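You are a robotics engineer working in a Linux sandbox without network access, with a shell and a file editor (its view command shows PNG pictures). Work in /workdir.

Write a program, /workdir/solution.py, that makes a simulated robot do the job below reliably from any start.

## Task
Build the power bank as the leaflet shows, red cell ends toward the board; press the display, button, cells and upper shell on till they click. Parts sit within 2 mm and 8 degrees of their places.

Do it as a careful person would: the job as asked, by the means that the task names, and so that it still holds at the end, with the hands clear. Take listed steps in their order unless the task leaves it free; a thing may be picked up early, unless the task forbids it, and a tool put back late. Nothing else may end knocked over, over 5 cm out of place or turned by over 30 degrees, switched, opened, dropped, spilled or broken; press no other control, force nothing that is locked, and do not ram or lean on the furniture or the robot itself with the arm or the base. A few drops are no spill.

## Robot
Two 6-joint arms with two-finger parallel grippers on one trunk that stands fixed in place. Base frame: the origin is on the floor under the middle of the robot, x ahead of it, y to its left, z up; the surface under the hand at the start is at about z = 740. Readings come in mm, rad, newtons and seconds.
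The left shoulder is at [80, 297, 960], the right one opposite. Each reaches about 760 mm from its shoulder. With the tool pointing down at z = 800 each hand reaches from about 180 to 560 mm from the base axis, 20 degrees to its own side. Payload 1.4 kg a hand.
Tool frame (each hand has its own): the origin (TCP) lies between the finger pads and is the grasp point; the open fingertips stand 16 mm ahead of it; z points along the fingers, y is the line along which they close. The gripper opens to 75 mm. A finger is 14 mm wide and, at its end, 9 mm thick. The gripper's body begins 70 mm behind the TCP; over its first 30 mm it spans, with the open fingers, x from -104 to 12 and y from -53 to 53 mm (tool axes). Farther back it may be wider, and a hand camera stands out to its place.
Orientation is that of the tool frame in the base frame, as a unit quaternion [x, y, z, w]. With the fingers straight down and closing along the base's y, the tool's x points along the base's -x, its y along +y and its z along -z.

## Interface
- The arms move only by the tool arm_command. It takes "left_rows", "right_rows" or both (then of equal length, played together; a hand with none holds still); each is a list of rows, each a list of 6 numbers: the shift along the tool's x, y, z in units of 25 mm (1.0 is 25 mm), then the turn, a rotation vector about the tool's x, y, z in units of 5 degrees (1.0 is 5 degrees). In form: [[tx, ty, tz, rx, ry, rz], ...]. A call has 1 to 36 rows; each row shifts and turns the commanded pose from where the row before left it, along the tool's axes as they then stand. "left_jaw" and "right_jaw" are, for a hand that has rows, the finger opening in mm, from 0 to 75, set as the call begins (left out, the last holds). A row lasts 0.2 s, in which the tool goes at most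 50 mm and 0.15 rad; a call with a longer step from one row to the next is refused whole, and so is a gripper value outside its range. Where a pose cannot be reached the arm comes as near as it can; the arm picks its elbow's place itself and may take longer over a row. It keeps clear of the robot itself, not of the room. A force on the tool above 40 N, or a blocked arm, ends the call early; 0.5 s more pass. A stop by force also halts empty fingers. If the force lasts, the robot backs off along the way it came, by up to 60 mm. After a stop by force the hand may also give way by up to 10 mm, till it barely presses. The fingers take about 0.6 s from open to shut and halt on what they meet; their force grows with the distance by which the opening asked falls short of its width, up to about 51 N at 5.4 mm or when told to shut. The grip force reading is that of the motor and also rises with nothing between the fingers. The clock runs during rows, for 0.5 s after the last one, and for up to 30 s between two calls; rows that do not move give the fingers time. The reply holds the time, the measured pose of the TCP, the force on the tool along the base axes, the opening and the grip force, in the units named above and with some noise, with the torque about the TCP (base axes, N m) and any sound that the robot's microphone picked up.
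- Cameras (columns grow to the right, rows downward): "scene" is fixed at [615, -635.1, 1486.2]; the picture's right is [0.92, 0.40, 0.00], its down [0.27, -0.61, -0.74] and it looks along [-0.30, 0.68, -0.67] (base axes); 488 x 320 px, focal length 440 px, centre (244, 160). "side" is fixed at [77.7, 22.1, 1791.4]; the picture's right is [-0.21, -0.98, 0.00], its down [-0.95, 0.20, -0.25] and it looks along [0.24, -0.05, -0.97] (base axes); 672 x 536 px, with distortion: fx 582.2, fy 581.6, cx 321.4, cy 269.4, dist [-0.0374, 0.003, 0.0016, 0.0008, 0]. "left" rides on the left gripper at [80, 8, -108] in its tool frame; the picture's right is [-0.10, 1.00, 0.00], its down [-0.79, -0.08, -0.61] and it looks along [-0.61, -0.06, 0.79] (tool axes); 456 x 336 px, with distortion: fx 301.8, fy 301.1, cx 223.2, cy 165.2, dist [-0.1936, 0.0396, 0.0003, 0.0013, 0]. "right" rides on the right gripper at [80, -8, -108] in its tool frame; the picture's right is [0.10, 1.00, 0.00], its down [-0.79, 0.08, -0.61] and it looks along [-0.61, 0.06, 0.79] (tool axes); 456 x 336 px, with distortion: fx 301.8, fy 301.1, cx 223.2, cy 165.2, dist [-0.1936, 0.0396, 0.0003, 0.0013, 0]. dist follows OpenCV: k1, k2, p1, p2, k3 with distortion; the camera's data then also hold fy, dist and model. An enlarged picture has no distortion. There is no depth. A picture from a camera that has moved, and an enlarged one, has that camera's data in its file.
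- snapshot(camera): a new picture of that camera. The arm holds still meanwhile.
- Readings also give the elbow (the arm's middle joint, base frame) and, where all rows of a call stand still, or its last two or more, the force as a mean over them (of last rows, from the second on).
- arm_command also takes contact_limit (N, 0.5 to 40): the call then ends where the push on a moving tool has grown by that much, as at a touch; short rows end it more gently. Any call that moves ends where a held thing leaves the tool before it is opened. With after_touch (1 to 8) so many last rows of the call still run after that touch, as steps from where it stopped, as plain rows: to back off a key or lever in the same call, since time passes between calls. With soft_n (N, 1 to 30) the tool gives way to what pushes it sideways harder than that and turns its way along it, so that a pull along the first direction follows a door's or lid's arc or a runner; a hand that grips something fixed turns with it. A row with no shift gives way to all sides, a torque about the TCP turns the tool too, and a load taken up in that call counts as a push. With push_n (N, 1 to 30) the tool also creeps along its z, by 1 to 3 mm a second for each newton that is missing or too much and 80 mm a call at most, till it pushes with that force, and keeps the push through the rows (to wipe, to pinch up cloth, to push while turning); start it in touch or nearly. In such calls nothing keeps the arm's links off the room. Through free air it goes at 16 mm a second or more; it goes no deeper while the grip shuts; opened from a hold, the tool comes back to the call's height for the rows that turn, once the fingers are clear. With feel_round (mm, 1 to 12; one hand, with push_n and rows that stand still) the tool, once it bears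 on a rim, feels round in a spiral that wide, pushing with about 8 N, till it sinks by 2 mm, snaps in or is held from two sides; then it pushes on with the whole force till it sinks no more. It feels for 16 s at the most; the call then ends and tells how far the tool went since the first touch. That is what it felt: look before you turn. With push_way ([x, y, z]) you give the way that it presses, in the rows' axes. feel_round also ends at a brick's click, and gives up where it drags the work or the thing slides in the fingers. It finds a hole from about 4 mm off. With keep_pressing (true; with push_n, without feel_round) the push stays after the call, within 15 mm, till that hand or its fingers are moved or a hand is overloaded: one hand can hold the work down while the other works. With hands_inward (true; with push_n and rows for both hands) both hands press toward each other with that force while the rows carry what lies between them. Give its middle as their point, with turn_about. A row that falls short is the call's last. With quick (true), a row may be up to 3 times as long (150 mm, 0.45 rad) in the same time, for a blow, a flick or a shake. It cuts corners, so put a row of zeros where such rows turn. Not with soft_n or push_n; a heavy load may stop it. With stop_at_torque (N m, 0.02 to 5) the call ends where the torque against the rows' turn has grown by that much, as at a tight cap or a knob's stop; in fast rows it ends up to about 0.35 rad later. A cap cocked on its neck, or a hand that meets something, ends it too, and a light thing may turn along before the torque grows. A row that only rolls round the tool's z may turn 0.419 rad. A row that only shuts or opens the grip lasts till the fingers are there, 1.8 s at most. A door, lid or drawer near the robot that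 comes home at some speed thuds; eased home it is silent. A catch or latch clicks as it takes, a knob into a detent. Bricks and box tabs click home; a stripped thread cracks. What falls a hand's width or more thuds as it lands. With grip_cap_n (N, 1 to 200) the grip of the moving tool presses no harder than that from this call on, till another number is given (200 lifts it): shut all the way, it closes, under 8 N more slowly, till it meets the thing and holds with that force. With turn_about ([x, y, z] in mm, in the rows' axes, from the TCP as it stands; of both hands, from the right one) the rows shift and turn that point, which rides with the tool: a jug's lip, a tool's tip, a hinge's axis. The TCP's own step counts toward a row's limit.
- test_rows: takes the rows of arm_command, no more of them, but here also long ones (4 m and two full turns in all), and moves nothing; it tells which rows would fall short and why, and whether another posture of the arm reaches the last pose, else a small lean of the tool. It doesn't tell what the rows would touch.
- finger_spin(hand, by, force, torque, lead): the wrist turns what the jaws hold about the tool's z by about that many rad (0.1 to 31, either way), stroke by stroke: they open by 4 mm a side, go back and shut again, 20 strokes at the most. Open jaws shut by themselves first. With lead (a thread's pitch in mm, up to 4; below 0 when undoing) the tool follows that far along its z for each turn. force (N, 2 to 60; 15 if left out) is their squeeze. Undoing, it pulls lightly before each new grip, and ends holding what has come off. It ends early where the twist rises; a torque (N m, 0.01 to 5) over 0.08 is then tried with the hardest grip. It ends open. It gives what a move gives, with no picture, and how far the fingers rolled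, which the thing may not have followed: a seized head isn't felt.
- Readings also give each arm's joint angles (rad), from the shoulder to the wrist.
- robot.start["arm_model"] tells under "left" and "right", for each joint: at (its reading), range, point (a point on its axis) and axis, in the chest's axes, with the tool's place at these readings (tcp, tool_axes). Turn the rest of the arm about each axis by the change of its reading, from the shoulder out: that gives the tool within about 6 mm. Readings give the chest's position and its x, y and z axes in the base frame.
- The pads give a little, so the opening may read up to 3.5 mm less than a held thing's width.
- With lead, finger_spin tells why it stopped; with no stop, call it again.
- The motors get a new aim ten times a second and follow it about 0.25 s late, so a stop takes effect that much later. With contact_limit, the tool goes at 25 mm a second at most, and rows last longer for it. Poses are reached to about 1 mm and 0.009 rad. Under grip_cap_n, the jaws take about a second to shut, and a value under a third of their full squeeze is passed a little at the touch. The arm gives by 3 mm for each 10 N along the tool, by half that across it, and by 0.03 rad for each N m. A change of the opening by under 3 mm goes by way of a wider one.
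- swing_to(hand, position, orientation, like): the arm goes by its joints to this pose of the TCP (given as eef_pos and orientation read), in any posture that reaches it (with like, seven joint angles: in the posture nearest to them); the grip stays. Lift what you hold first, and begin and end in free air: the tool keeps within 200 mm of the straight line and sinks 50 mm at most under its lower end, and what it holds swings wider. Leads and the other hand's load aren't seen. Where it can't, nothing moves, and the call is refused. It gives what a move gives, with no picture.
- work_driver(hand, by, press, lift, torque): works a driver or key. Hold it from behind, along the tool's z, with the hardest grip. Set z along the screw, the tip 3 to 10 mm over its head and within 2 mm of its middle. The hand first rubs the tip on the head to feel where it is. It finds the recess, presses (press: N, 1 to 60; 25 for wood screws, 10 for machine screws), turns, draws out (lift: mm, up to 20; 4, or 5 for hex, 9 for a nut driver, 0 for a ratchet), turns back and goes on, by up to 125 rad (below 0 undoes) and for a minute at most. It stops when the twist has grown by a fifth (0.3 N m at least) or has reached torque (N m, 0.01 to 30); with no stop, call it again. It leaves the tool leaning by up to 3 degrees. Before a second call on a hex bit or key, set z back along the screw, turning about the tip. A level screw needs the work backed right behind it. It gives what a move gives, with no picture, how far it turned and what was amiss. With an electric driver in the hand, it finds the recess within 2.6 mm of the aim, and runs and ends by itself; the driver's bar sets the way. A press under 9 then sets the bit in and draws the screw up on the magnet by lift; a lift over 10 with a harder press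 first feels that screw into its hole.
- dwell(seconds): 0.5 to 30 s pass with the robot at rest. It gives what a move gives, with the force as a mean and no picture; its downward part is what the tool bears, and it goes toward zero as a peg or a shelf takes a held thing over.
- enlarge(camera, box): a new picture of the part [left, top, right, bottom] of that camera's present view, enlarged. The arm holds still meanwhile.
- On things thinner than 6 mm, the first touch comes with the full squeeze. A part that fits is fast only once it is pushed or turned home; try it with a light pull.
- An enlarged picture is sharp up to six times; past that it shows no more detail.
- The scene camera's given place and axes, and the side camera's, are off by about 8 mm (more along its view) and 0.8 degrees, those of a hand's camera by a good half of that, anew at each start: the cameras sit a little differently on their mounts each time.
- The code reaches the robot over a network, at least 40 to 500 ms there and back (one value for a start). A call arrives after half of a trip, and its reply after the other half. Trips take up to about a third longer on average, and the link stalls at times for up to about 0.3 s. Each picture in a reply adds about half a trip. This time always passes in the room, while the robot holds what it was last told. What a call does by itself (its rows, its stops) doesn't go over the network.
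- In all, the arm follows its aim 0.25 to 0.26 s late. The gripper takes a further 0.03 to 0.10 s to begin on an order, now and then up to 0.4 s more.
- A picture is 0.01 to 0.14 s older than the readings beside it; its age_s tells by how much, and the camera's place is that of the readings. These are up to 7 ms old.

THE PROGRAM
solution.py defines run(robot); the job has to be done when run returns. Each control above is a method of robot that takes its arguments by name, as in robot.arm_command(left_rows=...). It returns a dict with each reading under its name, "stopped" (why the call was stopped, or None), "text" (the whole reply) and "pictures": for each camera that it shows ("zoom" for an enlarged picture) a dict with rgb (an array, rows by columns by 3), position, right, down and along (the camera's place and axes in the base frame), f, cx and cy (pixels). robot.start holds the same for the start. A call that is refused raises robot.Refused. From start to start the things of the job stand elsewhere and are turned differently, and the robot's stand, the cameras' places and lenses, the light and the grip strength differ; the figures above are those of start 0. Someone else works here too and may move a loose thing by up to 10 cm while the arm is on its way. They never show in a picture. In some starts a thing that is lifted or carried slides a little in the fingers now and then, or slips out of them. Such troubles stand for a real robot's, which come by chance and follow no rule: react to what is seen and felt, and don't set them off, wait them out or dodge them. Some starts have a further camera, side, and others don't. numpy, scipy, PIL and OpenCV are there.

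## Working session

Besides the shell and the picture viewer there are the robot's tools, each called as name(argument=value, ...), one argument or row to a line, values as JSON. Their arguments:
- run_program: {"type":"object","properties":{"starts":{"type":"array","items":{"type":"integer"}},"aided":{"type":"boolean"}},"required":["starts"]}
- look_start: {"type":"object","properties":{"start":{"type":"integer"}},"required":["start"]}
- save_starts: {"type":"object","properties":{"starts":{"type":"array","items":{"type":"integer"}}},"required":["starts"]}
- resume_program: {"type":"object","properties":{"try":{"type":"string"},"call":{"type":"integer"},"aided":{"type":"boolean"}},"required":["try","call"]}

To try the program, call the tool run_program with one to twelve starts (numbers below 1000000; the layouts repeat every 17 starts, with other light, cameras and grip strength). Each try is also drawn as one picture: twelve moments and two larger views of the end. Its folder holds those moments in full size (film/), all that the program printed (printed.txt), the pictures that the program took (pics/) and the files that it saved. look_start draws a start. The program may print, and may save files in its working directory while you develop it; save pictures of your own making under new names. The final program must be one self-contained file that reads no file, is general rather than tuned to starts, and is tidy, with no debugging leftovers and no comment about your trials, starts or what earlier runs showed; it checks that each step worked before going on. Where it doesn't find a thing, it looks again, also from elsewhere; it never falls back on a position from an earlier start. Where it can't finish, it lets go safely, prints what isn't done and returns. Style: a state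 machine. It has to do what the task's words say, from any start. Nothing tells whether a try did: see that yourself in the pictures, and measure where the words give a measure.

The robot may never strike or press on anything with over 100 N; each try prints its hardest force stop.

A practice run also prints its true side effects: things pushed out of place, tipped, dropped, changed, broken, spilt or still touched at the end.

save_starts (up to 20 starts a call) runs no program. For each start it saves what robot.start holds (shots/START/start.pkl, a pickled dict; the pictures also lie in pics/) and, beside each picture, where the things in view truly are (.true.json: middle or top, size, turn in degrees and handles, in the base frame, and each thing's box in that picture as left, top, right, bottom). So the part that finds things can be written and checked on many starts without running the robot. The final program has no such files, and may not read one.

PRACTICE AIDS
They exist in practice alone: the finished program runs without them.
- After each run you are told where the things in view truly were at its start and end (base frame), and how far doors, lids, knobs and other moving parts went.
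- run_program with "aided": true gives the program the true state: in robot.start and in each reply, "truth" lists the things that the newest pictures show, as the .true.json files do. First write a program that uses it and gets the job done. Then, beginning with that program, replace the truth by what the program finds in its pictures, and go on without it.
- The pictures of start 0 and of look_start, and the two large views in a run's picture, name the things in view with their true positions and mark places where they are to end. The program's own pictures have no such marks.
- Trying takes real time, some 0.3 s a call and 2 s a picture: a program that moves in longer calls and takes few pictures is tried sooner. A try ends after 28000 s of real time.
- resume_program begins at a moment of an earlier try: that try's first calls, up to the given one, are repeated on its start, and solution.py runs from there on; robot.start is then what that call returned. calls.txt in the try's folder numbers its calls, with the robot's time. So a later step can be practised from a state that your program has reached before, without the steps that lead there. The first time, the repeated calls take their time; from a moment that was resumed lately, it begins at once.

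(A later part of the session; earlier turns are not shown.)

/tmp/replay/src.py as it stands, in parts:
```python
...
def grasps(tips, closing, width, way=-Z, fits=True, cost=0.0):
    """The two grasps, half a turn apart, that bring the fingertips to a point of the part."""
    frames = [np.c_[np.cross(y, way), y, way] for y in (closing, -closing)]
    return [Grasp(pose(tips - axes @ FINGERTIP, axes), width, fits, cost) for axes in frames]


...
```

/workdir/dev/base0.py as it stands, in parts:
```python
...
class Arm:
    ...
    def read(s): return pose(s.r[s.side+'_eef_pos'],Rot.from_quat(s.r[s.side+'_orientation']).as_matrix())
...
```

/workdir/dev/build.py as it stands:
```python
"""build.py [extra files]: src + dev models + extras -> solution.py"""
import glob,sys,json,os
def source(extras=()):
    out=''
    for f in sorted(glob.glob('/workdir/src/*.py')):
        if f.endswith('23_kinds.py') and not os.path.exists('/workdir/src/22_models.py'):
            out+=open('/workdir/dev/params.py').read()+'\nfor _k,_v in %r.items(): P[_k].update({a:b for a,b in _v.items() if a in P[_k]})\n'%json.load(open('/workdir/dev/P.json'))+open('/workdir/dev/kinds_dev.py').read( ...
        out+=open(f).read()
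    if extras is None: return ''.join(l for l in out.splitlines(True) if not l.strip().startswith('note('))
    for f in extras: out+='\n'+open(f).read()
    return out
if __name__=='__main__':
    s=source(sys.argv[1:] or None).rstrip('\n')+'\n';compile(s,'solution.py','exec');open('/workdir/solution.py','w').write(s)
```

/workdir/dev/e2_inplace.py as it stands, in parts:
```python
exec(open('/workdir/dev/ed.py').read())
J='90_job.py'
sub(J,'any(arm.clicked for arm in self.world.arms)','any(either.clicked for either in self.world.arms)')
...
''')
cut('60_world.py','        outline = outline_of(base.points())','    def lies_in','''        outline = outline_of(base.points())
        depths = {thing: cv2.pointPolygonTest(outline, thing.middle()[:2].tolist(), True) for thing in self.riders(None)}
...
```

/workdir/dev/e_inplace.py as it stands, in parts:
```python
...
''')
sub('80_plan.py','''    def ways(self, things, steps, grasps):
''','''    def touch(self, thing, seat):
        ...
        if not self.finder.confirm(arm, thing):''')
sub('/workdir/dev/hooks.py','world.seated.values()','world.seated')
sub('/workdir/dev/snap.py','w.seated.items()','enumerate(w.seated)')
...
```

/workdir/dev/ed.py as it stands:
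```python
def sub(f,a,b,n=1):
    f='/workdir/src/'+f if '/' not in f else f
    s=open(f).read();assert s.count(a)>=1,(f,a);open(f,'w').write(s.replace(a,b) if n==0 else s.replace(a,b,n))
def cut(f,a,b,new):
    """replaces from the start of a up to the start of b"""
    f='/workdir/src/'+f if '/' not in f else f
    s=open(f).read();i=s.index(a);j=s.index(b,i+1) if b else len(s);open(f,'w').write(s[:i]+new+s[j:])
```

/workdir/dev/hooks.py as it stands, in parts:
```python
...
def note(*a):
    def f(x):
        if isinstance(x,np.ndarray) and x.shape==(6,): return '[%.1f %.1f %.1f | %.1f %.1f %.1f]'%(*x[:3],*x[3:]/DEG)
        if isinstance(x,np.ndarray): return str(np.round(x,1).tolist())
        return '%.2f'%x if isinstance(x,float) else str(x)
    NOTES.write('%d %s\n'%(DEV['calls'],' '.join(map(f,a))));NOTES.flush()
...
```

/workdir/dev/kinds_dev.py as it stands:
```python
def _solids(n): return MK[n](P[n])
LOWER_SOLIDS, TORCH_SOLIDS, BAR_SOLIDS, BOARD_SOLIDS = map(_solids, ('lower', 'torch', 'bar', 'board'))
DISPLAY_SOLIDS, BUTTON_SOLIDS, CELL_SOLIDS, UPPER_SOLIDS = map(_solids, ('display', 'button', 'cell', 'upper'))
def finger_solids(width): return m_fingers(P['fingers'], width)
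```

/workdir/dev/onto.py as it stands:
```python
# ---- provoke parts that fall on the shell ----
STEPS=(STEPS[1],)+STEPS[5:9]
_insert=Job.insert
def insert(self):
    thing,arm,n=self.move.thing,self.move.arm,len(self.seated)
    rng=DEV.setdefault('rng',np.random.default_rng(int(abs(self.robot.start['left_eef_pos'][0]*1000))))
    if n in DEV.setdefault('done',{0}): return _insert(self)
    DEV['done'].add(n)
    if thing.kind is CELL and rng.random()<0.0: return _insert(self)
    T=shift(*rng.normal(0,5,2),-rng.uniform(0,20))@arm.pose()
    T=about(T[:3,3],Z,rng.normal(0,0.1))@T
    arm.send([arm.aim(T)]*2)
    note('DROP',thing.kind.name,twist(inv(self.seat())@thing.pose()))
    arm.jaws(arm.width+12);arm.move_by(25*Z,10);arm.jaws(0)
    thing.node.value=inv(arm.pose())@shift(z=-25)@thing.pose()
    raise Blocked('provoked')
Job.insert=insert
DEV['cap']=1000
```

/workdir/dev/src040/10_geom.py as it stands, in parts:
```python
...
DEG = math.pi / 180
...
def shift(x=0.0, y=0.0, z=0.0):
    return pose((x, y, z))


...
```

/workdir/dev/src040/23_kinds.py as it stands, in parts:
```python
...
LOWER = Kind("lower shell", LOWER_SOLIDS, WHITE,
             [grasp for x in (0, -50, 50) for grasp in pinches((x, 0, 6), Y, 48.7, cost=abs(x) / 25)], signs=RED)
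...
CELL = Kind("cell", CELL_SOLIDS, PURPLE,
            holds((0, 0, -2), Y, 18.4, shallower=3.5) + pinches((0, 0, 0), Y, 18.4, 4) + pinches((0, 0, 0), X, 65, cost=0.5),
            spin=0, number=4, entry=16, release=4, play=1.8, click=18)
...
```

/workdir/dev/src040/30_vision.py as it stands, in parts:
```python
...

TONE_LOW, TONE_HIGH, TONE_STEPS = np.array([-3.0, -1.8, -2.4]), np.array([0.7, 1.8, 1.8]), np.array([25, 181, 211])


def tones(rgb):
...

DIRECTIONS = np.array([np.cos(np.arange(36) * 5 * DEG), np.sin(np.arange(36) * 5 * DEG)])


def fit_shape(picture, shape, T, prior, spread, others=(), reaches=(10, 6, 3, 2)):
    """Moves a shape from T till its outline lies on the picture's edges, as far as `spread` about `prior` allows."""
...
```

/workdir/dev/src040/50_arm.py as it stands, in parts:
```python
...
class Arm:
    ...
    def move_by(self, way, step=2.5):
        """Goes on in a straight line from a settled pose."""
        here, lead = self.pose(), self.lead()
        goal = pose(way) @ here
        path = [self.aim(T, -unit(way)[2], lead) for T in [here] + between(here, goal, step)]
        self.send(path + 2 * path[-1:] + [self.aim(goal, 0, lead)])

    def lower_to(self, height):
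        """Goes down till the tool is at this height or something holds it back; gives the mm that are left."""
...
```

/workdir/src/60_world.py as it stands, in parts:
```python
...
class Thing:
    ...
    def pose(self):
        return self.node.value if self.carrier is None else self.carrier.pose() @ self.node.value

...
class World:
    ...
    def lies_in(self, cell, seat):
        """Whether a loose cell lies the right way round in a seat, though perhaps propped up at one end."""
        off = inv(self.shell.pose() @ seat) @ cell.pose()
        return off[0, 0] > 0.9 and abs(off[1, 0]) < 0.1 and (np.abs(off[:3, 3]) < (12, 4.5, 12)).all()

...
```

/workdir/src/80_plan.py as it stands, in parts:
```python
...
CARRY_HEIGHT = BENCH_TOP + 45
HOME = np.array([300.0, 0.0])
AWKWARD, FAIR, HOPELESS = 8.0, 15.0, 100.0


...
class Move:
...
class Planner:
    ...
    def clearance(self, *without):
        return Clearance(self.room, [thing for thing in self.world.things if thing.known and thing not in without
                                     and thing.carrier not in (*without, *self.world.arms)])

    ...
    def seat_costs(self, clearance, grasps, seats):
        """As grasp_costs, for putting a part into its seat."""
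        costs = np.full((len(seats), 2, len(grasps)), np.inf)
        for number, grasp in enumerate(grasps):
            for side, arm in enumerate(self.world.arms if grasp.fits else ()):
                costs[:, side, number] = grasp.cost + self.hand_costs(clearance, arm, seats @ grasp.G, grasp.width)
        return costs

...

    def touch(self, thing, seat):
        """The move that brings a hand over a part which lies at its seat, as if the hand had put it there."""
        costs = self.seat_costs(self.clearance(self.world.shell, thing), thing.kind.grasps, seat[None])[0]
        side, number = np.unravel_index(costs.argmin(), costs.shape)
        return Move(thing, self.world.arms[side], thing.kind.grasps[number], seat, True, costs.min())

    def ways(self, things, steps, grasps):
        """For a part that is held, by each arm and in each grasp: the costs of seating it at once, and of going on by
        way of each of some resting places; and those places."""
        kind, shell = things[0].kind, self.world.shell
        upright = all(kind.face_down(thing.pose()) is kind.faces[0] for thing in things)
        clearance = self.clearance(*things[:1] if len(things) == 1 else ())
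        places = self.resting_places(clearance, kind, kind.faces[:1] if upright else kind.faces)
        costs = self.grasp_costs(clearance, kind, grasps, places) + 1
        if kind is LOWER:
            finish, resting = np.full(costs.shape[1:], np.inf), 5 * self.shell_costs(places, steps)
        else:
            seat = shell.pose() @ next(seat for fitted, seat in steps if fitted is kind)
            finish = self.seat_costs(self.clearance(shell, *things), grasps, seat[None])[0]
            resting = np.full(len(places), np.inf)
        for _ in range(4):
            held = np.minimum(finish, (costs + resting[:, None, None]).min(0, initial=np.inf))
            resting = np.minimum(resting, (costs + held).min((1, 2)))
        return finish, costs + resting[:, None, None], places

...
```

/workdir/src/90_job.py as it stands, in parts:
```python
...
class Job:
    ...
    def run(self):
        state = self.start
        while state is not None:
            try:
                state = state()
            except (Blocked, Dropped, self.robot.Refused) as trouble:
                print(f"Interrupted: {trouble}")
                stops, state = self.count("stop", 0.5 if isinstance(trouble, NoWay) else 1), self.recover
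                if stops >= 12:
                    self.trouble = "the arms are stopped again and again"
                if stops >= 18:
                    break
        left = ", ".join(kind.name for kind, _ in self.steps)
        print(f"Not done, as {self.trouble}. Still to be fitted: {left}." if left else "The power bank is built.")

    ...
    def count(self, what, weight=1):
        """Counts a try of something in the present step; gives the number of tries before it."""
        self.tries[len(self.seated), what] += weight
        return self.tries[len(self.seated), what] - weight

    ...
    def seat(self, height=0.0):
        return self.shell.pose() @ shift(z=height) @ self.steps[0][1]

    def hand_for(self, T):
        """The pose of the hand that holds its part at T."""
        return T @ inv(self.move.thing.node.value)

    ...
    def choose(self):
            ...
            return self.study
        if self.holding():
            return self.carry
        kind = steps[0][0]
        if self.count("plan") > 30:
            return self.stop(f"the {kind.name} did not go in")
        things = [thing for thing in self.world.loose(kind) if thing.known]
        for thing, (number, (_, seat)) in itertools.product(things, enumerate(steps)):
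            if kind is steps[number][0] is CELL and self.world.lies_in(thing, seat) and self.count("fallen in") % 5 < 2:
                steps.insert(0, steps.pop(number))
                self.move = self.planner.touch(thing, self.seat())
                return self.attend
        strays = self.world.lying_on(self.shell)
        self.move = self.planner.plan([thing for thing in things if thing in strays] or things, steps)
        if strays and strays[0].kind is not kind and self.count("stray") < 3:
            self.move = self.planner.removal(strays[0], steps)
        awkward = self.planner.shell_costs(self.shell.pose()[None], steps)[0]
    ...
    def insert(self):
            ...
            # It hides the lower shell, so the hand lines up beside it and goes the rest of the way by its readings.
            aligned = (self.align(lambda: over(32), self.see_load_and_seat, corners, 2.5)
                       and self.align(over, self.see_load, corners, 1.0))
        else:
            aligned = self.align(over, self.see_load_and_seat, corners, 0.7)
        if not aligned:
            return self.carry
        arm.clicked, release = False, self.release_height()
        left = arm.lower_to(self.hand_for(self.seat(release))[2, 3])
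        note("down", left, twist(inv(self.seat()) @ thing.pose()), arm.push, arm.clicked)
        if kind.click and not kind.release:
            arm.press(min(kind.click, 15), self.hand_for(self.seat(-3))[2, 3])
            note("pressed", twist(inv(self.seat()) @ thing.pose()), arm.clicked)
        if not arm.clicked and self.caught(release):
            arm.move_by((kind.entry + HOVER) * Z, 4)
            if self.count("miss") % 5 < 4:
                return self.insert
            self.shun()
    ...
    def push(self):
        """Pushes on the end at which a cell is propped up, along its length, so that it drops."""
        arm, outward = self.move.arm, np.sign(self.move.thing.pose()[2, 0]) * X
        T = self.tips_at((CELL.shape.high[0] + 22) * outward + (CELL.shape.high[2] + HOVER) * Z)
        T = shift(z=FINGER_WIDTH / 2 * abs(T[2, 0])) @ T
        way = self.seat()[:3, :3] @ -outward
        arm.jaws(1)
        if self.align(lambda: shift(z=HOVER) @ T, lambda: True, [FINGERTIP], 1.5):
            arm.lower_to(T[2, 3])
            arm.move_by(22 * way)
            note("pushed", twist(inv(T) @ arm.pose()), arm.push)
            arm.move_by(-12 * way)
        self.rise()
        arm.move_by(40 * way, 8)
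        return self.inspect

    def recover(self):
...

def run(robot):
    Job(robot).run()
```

```bash
cd /workdir; cp -r src dev/src043; python3 - <<'E'
exec(open('dev/ed.py').read())
cut('80_plan.py','    def touch(self','    def ways(','''    def touch(self, cell, seat):
        """The move that brings a hand over a cell which lies in its seat, and best also past the cell's higher end."""
        past = seat @ shift(x=np.sign(cell.pose()[2, 0]) * (CELL.shape.high[0] + PUSH_RUN), z=CELL.entry)
        pressing, pushing = self.seat_costs(self.clearance(self.world.shell, cell), CELL.grasps, np.array([seat, past]))
        costs = pressing + np.minimum(pushing, HOPELESS)
        side, number = np.unravel_index(costs.argmin(), costs.shape)
        return Move(cell, self.world.arms[side], CELL.grasps[number], seat, True, costs.min())

''')
sub('80_plan.py','''HOME = np.array([300.0, 0.0])
''','''HOME = np.array([300.0, 0.0])
PUSH_RUN = 22.0     # how far the fingertips go when they push a cell along
''')
sub('90_job.py','(CELL.shape.high[0] + 22) * outward','(CELL.shape.high[0] + PUSH_RUN) * outward')
sub('90_job.py','arm.move_by(22 * way)','arm.move_by(PUSH_RUN * way)')
sub('60_world.py','abs(off[1, 0]) < 0.1 and (np.abs(off[:3, 3]) < (12, 4.5, 12)).all()','abs(off[1, 0]) < 0.18 and (np.abs(off[:3, 3]) < (14, 6, 12)).all()')
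sub('90_job.py','self.count("fallen in") % 5 < 2','self.count("fallen in") % 5 < 3')
sub('90_job.py','except (Blocked, Dropped, self.robot.Refused) as trouble:','except (Blocked, Dropped, ValueError, self.robot.Refused) as trouble:')
sub('90_job.py','''        left = arm.lower_to(self.hand_for(self.seat(release))[2, 3])
        note("down", left, twist''','''        arm.lower_to(self.hand_for(self.seat(release))[2, 3])
        note("down", arm.pose()[2, 3] - self.hand_for(self.seat(release))[2, 3], twist''')
sub('30_vision.py','''DIRECTIONS = np.array([np.cos(np.arange(36) * 5 * DEG), np.sin(np.arange(36) * 5 * DEG)])


''','')
sub('30_vision.py','''np.array([25, 181, 211])
''','''np.array([25, 181, 211])
DIRECTIONS = np.array([np.cos(np.arange(36) * 5 * DEG), np.sin(np.arange(36) * 5 * DEG)])
''')
# the provoking build keeps all steps for planning, so that no step list runs short
s=open('dev/onto.py').read()
s=s.replace("STEPS=(STEPS[1],)+STEPS[5:9]","STEPS=(STEPS[1],)+STEPS[5:9]\n_ways=Planner.ways\ndef ways(self,things,steps,grasps): return _ways(self,things,list(steps)+list(ALL_STEPS),grasps) if things[0].kind is not LOWER else _ways(self,things,steps,grasps)\nPlanner.ways=ways").replace("# ---- provoke parts that fall on the shell ----","# ---- provoke parts that fall on the shell ----\nALL_STEPS=STEPS")
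open('dev/onto.py','w').write(s)
s=open('dev/hooks.py').read()
if 'VALUEERROR' not in s:
    s=s.replace("def run(robot):\n    job=","_recover=Job.recover\ndef recover(self):\n    import sys\n    return _recover(self)\ndef run(robot):\n    job=") if False else s
E
python3 dev/build.py dev/hooks.py dev/onto.py; grep -n "Job.__init__\|self.steps = " -A3 src/90_job.py | head
```

```text
34:        self.steps = list(STEPS)    # those that are still to be done
35-        self.busy = None            # the arm that is out over the bench
36-        self.move = None
37-        self.tries = Counter()
```

run_program(
  starts=[10,12,2,3,9,14],
)

```text
start 10: the program ran to its end; ended at 1017 s after 555 calls; force stops 0; side effects: none; picture: runs/044_start10/film.png
truly, at the start (base frame, mm): white lower shell middle [339.0, -6.0, 747.0], turned -1.0 degrees; black contact bar middle [547.0, 93.0, 751.0], turned -178.0 degrees; yellow torch module middle [405.0, 158.0, 748.0], turned -10.0 degrees; green charger board middle [322.0, 67.0, 744.0], turned 76.0 degrees; blue charge display middle [349.0, -78.0, 747.0], turned -58.0 degrees; red button cap middle [513.0, 39.0, 751.0], turned -163.0 degrees; purple cell middle [290.0, 291.0, 749.0], turned -73.0 degrees; purple cell middle [463.0, 314.0, 749.0], turned -28.0 degrees; purple cell middle [333.0, 171.0, 749.0], turned -75.0 degrees; purple cell middle [448.0, -181.0, 752.0], turned -6.0 degrees; grey upper shell middle [353.0, 340.0, 748.0], turned 89.0 degrees; red test lead middle [370.0, -410.0, 743.0]
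truly, at the end (base frame, mm): white lower shell middle [339.0, -16.0, 747.0], turned -2.0 degrees; black contact bar middle [330.0, -15.0, 750.0], turned -3.0 degrees; yellow torch module middle [405.0, 158.0, 748.0], turned -10.0 degrees; green charger board middle [322.0, 67.0, 744.0], turned 76.0 degrees; blue charge display middle [355.0, -115.0, 747.0], turned -86.0 degrees; red button cap middle [513.0, 39.0, 751.0], turned -163.0 degrees; purple cell middle [366.0, -28.0, 752.0], turned -3.0 degrees; purple cell middle [295.0, -3.0, 752.0], turned -2.0 degrees; purple cell middle [294.0, -25.0, 752.0], turned -2.0 degrees; purple cell middle [367.0, -6.0, 752.0], turned -2.0 degrees; grey upper shell middle [353.0, 340.0, 748.0], turned 89.0 degrees; red test lead middle [370.0, -410.0, 743.0]
Interrupted: provoked
Interrupted: provoked
Interrupted: provoked
Interrupted: provoked
The power bank is built.

start 12: the program ran to its end; ended at 898 s after 510 calls; force stops 0; side effects: none; picture: runs/044_start12/film.png
truly, at the start (base frame, mm): white lower shell middle [295.0, -72.0, 747.0], turned -94.0 degrees; black contact bar middle [446.0, 87.0, 748.0], turned 125.0 degrees; yellow torch module middle [493.0, 111.0, 748.0], turned 20.0 degrees; green charger board middle [317.0, -237.0, 744.0], turned -103.0 degrees; blue charge display middle [394.0, -321.0, 747.0], turned -167.0 degrees; red button cap middle [593.0, 26.0, 751.0], turned 90.0 degrees; purple cell middle [499.0, -112.0, 752.0], turned 122.0 degrees; purple cell middle [600.0, -72.0, 752.0], turned -11.0 degrees; purple cell middle [492.0, 211.0, 749.0], turned 13.0 degrees; purple cell middle [565.0, -147.0, 749.0], turned 49.0 degrees; grey upper shell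 middle [614.0, 190.0, 748.0], turned -143.0 degrees; red banana plug middle [213.0, -324.0, 745.0], turned -135.0 degrees; leaflet middle [756.0, -162.0, 873.0], turned -130.0 degrees
truly, at the end (base frame, mm): white lower shell middle [294.0, -70.0, 747.0], turned -93.0 degrees; black contact bar middle [294.0, -61.0, 750.0], turned 88.0 degrees; yellow torch module middle [493.0, 111.0, 748.0], turned 20.0 degrees; green charger board middle [317.0, -237.0, 744.0], turned -103.0 degrees; blue charge display middle [394.0, -321.0, 747.0], turned -167.0 degrees; red button cap middle [593.0, 26.0, 751.0], turned 90.0 degrees; purple cell middle [307.0, -26.0, 752.0], turned -93.0 degrees; purple cell middle [281.0, -96.0, 752.0], turned -92.0 degrees; purple cell middle [285.0, -25.0, 752.0], turned -93.0 degrees; purple cell middle [303.0, -98.0, 752.0], turned -93.0 degrees; grey upper shell middle [614.0, 190.0, 748.0], turned -143.0 degrees; red banana plug middle [213.0, -324.0, 745.0], turned -135.0 degrees
Interrupted: provoked
Interrupted: provoked
Interrupted: provoked
Interrupted: provoked
The power bank is built.

start 2: the program ran to its end; ended at 738 s after 406 calls; force stops 0; side effects: none; picture: runs/044_start2/film.png
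truly, at the start (base frame, mm): white lower shell middle [315.0, 25.0, 747.0], turned -90.0 degrees; black contact bar middle [371.0, -212.0, 748.0], turned -145.0 degrees; yellow torch module middle [345.0, -143.0, 748.0], turned 169.0 degrees; green charger board middle [487.0, -149.0, 747.0], turned 101.0 degrees; blue charge display middle [509.0, 67.0, 750.0], turned -28.0 degrees; red button cap middle [574.0, -143.0, 748.0], turned 50.0 degrees; purple cell middle [388.0, 109.0, 752.0], turned 2.0 degrees; purple cell middle [486.0, -68.0, 752.0], turned -109.0 degrees; purple cell middle [361.0, -18.0, 749.0], turned -110.0 degrees; purple cell middle [264.0, -138.0, 749.0], turned -56.0 degrees; grey upper shell middle [284.0, 285.0, 748.0], turned -68.0 degrees; black banana plug middle [430.0, -508.0, 745.0], turned -90.0 degrees; red banana plug middle [429.0, -442.0, 745.0], turned -90.0 degrees; red test lead middle [320.0, -410.0, 743.0]; red banana plug middle [429.0, -378.0, 745.0], turned -90.0 degrees; wiring chart middle [774.0, -610.0, 873.0], turned -90.0 degrees
truly, at the end (base frame, mm): white lower shell middle [314.0, 29.0, 747.0], turned -90.0 degrees; black contact bar middle [314.0, 39.0, 750.0], turned -90.0 degrees; yellow torch module middle [345.0, -143.0, 748.0], turned 169.0 degrees; green charger board middle [487.0, -149.0, 747.0], turned 101.0 degrees; blue charge display middle [509.0, 67.0, 750.0], turned -28.0 degrees; red button cap middle [574.0, -143.0, 748.0], turned 50.0 degrees; purple cell middle [303.0, 75.0, 752.0], turned -90.0 degrees; purple cell middle [325.0, 75.0, 752.0], turned -90.0 degrees; purple cell middle [325.0, 3.0, 752.0], turned -90.0 degrees; purple cell middle [303.0, 3.0, 752.0], turned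 -90.0 degrees; grey upper shell middle [284.0, 285.0, 748.0], turned -68.0 degrees; red test lead middle [320.0, -410.0, 743.0]; red banana plug middle [429.0, -378.0, 745.0], turned -90.0 degrees
Interrupted: provoked
Interrupted: provoked
Interrupted: provoked
Interrupted: provoked
The power bank is built.

start 3: the program ran to its end; ended at 947 s after 495 calls; force stops 0; side effects: none; picture: runs/044_start3/film.png
truly, at the start (base frame, mm): white lower shell middle [306.0, 31.0, 747.0], turned 90.0 degrees; black contact bar middle [277.0, -243.0, 748.0], turned -81.0 degrees; yellow torch module middle [456.0, -238.0, 748.0], turned -101.0 degrees; green charger board middle [243.0, 76.0, 744.0], turned -87.0 degrees; blue charge display middle [273.0, -109.0, 747.0], turned -74.0 degrees; red button cap middle [391.0, -38.0, 751.0], turned -22.0 degrees; purple cell middle [247.0, 182.0, 749.0], turned 37.0 degrees; purple cell middle [447.0, 66.0, 752.0], turned -70.0 degrees; purple cell middle [465.0, -42.0, 752.0], turned 19.0 degrees; purple cell middle [536.0, 234.0, 752.0], turned 93.0 degrees; grey upper shell middle [331.0, 304.0, 748.0], turned 93.0 degrees; red banana plug middle [429.0, -378.0, 745.0], turned -90.0 degrees; red test lead middle [320.0, -410.0, 743.0]; red banana plug middle [429.0, -442.0, 745.0], turned -90.0 degrees; leaflet middle [706.0, 80.0, 873.0], turned -86.0 degrees
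truly, at the end (base frame, mm): white lower shell middle [308.0, 36.0, 747.0], turned 90.0 degrees; black contact bar middle [308.0, 27.0, 750.0], turned -90.0 degrees; yellow torch module middle [456.0, -238.0, 748.0], turned -101.0 degrees; green charger board middle [243.0, 76.0, 744.0], turned -87.0 degrees; blue charge display middle [273.0, -109.0, 747.0], turned -74.0 degrees; red button cap middle [391.0, -38.0, 751.0], turned -22.0 degrees; purple cell middle [319.0, 63.0, 752.0], turned 90.0 degrees; purple cell middle [297.0, 63.0, 752.0], turned 90.0 degrees; purple cell middle [296.0, -9.0, 752.0], turned 90.0 degrees; purple cell middle [319.0, -9.0, 752.0], turned 90.0 degrees; grey upper shell middle [331.0, 304.0, 748.0], turned 93.0 degrees; red test lead middle [320.0, -410.0, 743.0]; red banana plug middle [429.0, -378.0, 745.0], turned -90.0 degrees
Interrupted: provoked
Interrupted: provoked
Interrupted: provoked
Interrupted: provoked
The power bank is built.

start 9: the program ran to its end; ended at 964 s after 481 calls; force stops 0; side effects: none; picture: runs/044_start9/film.png
truly, at the start (base frame, mm): white lower shell middle [300.0, 45.0, 747.0], turned 121.0 degrees; black contact bar middle [502.0, -288.0, 748.0], turned -160.0 degrees; yellow torch module middle [498.0, 103.0, 751.0], turned -92.0 degrees; green charger board middle [446.0, -47.0, 747.0], turned -14.0 degrees; blue charge display middle [511.0, 207.0, 750.0], turned -73.0 degrees; red button cap middle [424.0, -312.0, 748.0], turned -39.0 degrees; purple cell middle [449.0, -118.0, 752.0], turned 21.0 degrees; purple cell middle [483.0, 49.0, 752.0], turned 68.0 degrees; purple cell middle [239.0, 251.0, 749.0], turned -140.0 degrees; purple cell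 middle [473.0, 144.0, 752.0], turned 32.0 degrees; grey upper shell middle [337.0, 312.0, 748.0], turned -89.0 degrees; red test lead middle [320.0, -410.0, 743.0]; red banana plug middle [429.0, -378.0, 745.0], turned -90.0 degrees; red banana plug middle [429.0, -442.0, 745.0], turned -90.0 degrees; black banana plug middle [430.0, -508.0, 745.0], turned -90.0 degrees
truly, at the end (base frame, mm): white lower shell middle [301.0, 49.0, 747.0], turned 119.0 degrees; black contact bar middle [305.0, 41.0, 750.0], turned -61.0 degrees; yellow torch module middle [498.0, 103.0, 751.0], turned -92.0 degrees; green charger board middle [446.0, -47.0, 747.0], turned -14.0 degrees; blue charge display middle [511.0, 207.0, 750.0], turned -73.0 degrees; red button cap middle [424.0, -312.0, 748.0], turned -39.0 degrees; purple cell middle [333.0, 15.0, 752.0], turned 119.0 degrees; purple cell middle [298.0, 78.0, 752.0], turned 119.0 degrees; purple cell middle [278.0, 67.0, 752.0], turned 119.0 degrees; purple cell middle [314.0, 4.0, 752.0], turned 119.0 degrees; grey upper shell middle [337.0, 312.0, 748.0], turned -89.0 degrees; red test lead middle [320.0, -410.0, 743.0]; red banana plug middle [429.0, -378.0, 745.0], turned -90.0 degrees
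Interrupted: provoked
Interrupted: provoked
Interrupted: the left arm was stopped: stopped in row 6 (left hand): the held thing left the tool; the commanded pose is now the measured one
Interrupted: the left arm was stopped: stopped in row 8 (left hand): the held thing left the tool; the commanded pose is now the measured one
Interrupted: provoked
The power bank is built.

start 14: the program ran to its end; ended at 702 s after 402 calls; force stops 0; side effects: none; picture: runs/044_start14/film.png
truly, at the start (base frame, mm): white lower shell middle [277.0, 0.0, 747.0], turned -75.0 degrees; black contact bar middle [465.0, -266.0, 748.0], turned 173.0 degrees; yellow torch module middle [327.0, -134.0, 748.0], turned -68.0 degrees; green charger board middle [457.0, -31.0, 747.0], turned -139.0 degrees; blue charge display middle [324.0, -251.0, 747.0], turned 149.0 degrees; red button cap middle [470.0, 275.0, 748.0], turned -52.0 degrees; purple cell middle [510.0, 177.0, 752.0], turned 91.0 degrees; purple cell middle [462.0, -115.0, 752.0], turned 168.0 degrees; purple cell middle [534.0, 236.0, 752.0], turned -2.0 degrees; purple cell middle [414.0, 328.0, 749.0], turned 106.0 degrees; grey upper shell middle [306.0, 238.0, 748.0], turned 67.0 degrees; red banana plug middle [430.0, -378.0, 745.0], turned -90.0 degrees; red test lead middle [320.0, -410.0, 743.0]; leaflet middle [691.0, 32.0, 873.0], turned -90.0 degrees
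truly, at the end (base frame, mm): white lower shell middle [277.0, 1.0, 747.0], turned -75.0 degrees; black contact bar middle [275.0, 10.0, 750.0], turned -74.0 degrees; yellow torch module middle [327.0, -134.0, 748.0], turned -68.0 degrees; green charger board middle [457.0, -31.0, 747.0], turned -139.0 degrees; blue charge display middle [324.0, -251.0, 747.0], turned 149.0 degrees; red button cap middle [470.0, 275.0, 748.0], turned -52.0 degrees; purple cell middle [255.0, 42.0, 752.0], turned -75.0 degrees; purple cell middle [276.0, 47.0, 752.0], turned -75.0 degrees; purple cell middle [294.0, -22.0, 752.0], turned -75.0 degrees; purple cell middle [273.0, -28.0, 752.0], turned -75.0 degrees; grey upper shell middle [306.0, 238.0, 748.0], turned 67.0 degrees; red test lead middle [320.0, -410.0, 743.0]; red banana plug middle [430.0, -378.0, 745.0], turned -90.0 degrees
Interrupted: provoked
Interrupted: provoked
Interrupted: provoked
Interrupted: provoked
The power bank is built.
```

```bash
cd /workdir; cp -r src dev/src044; python3 dev/build.py dev/hooks.py
```

```text
(no output)
```

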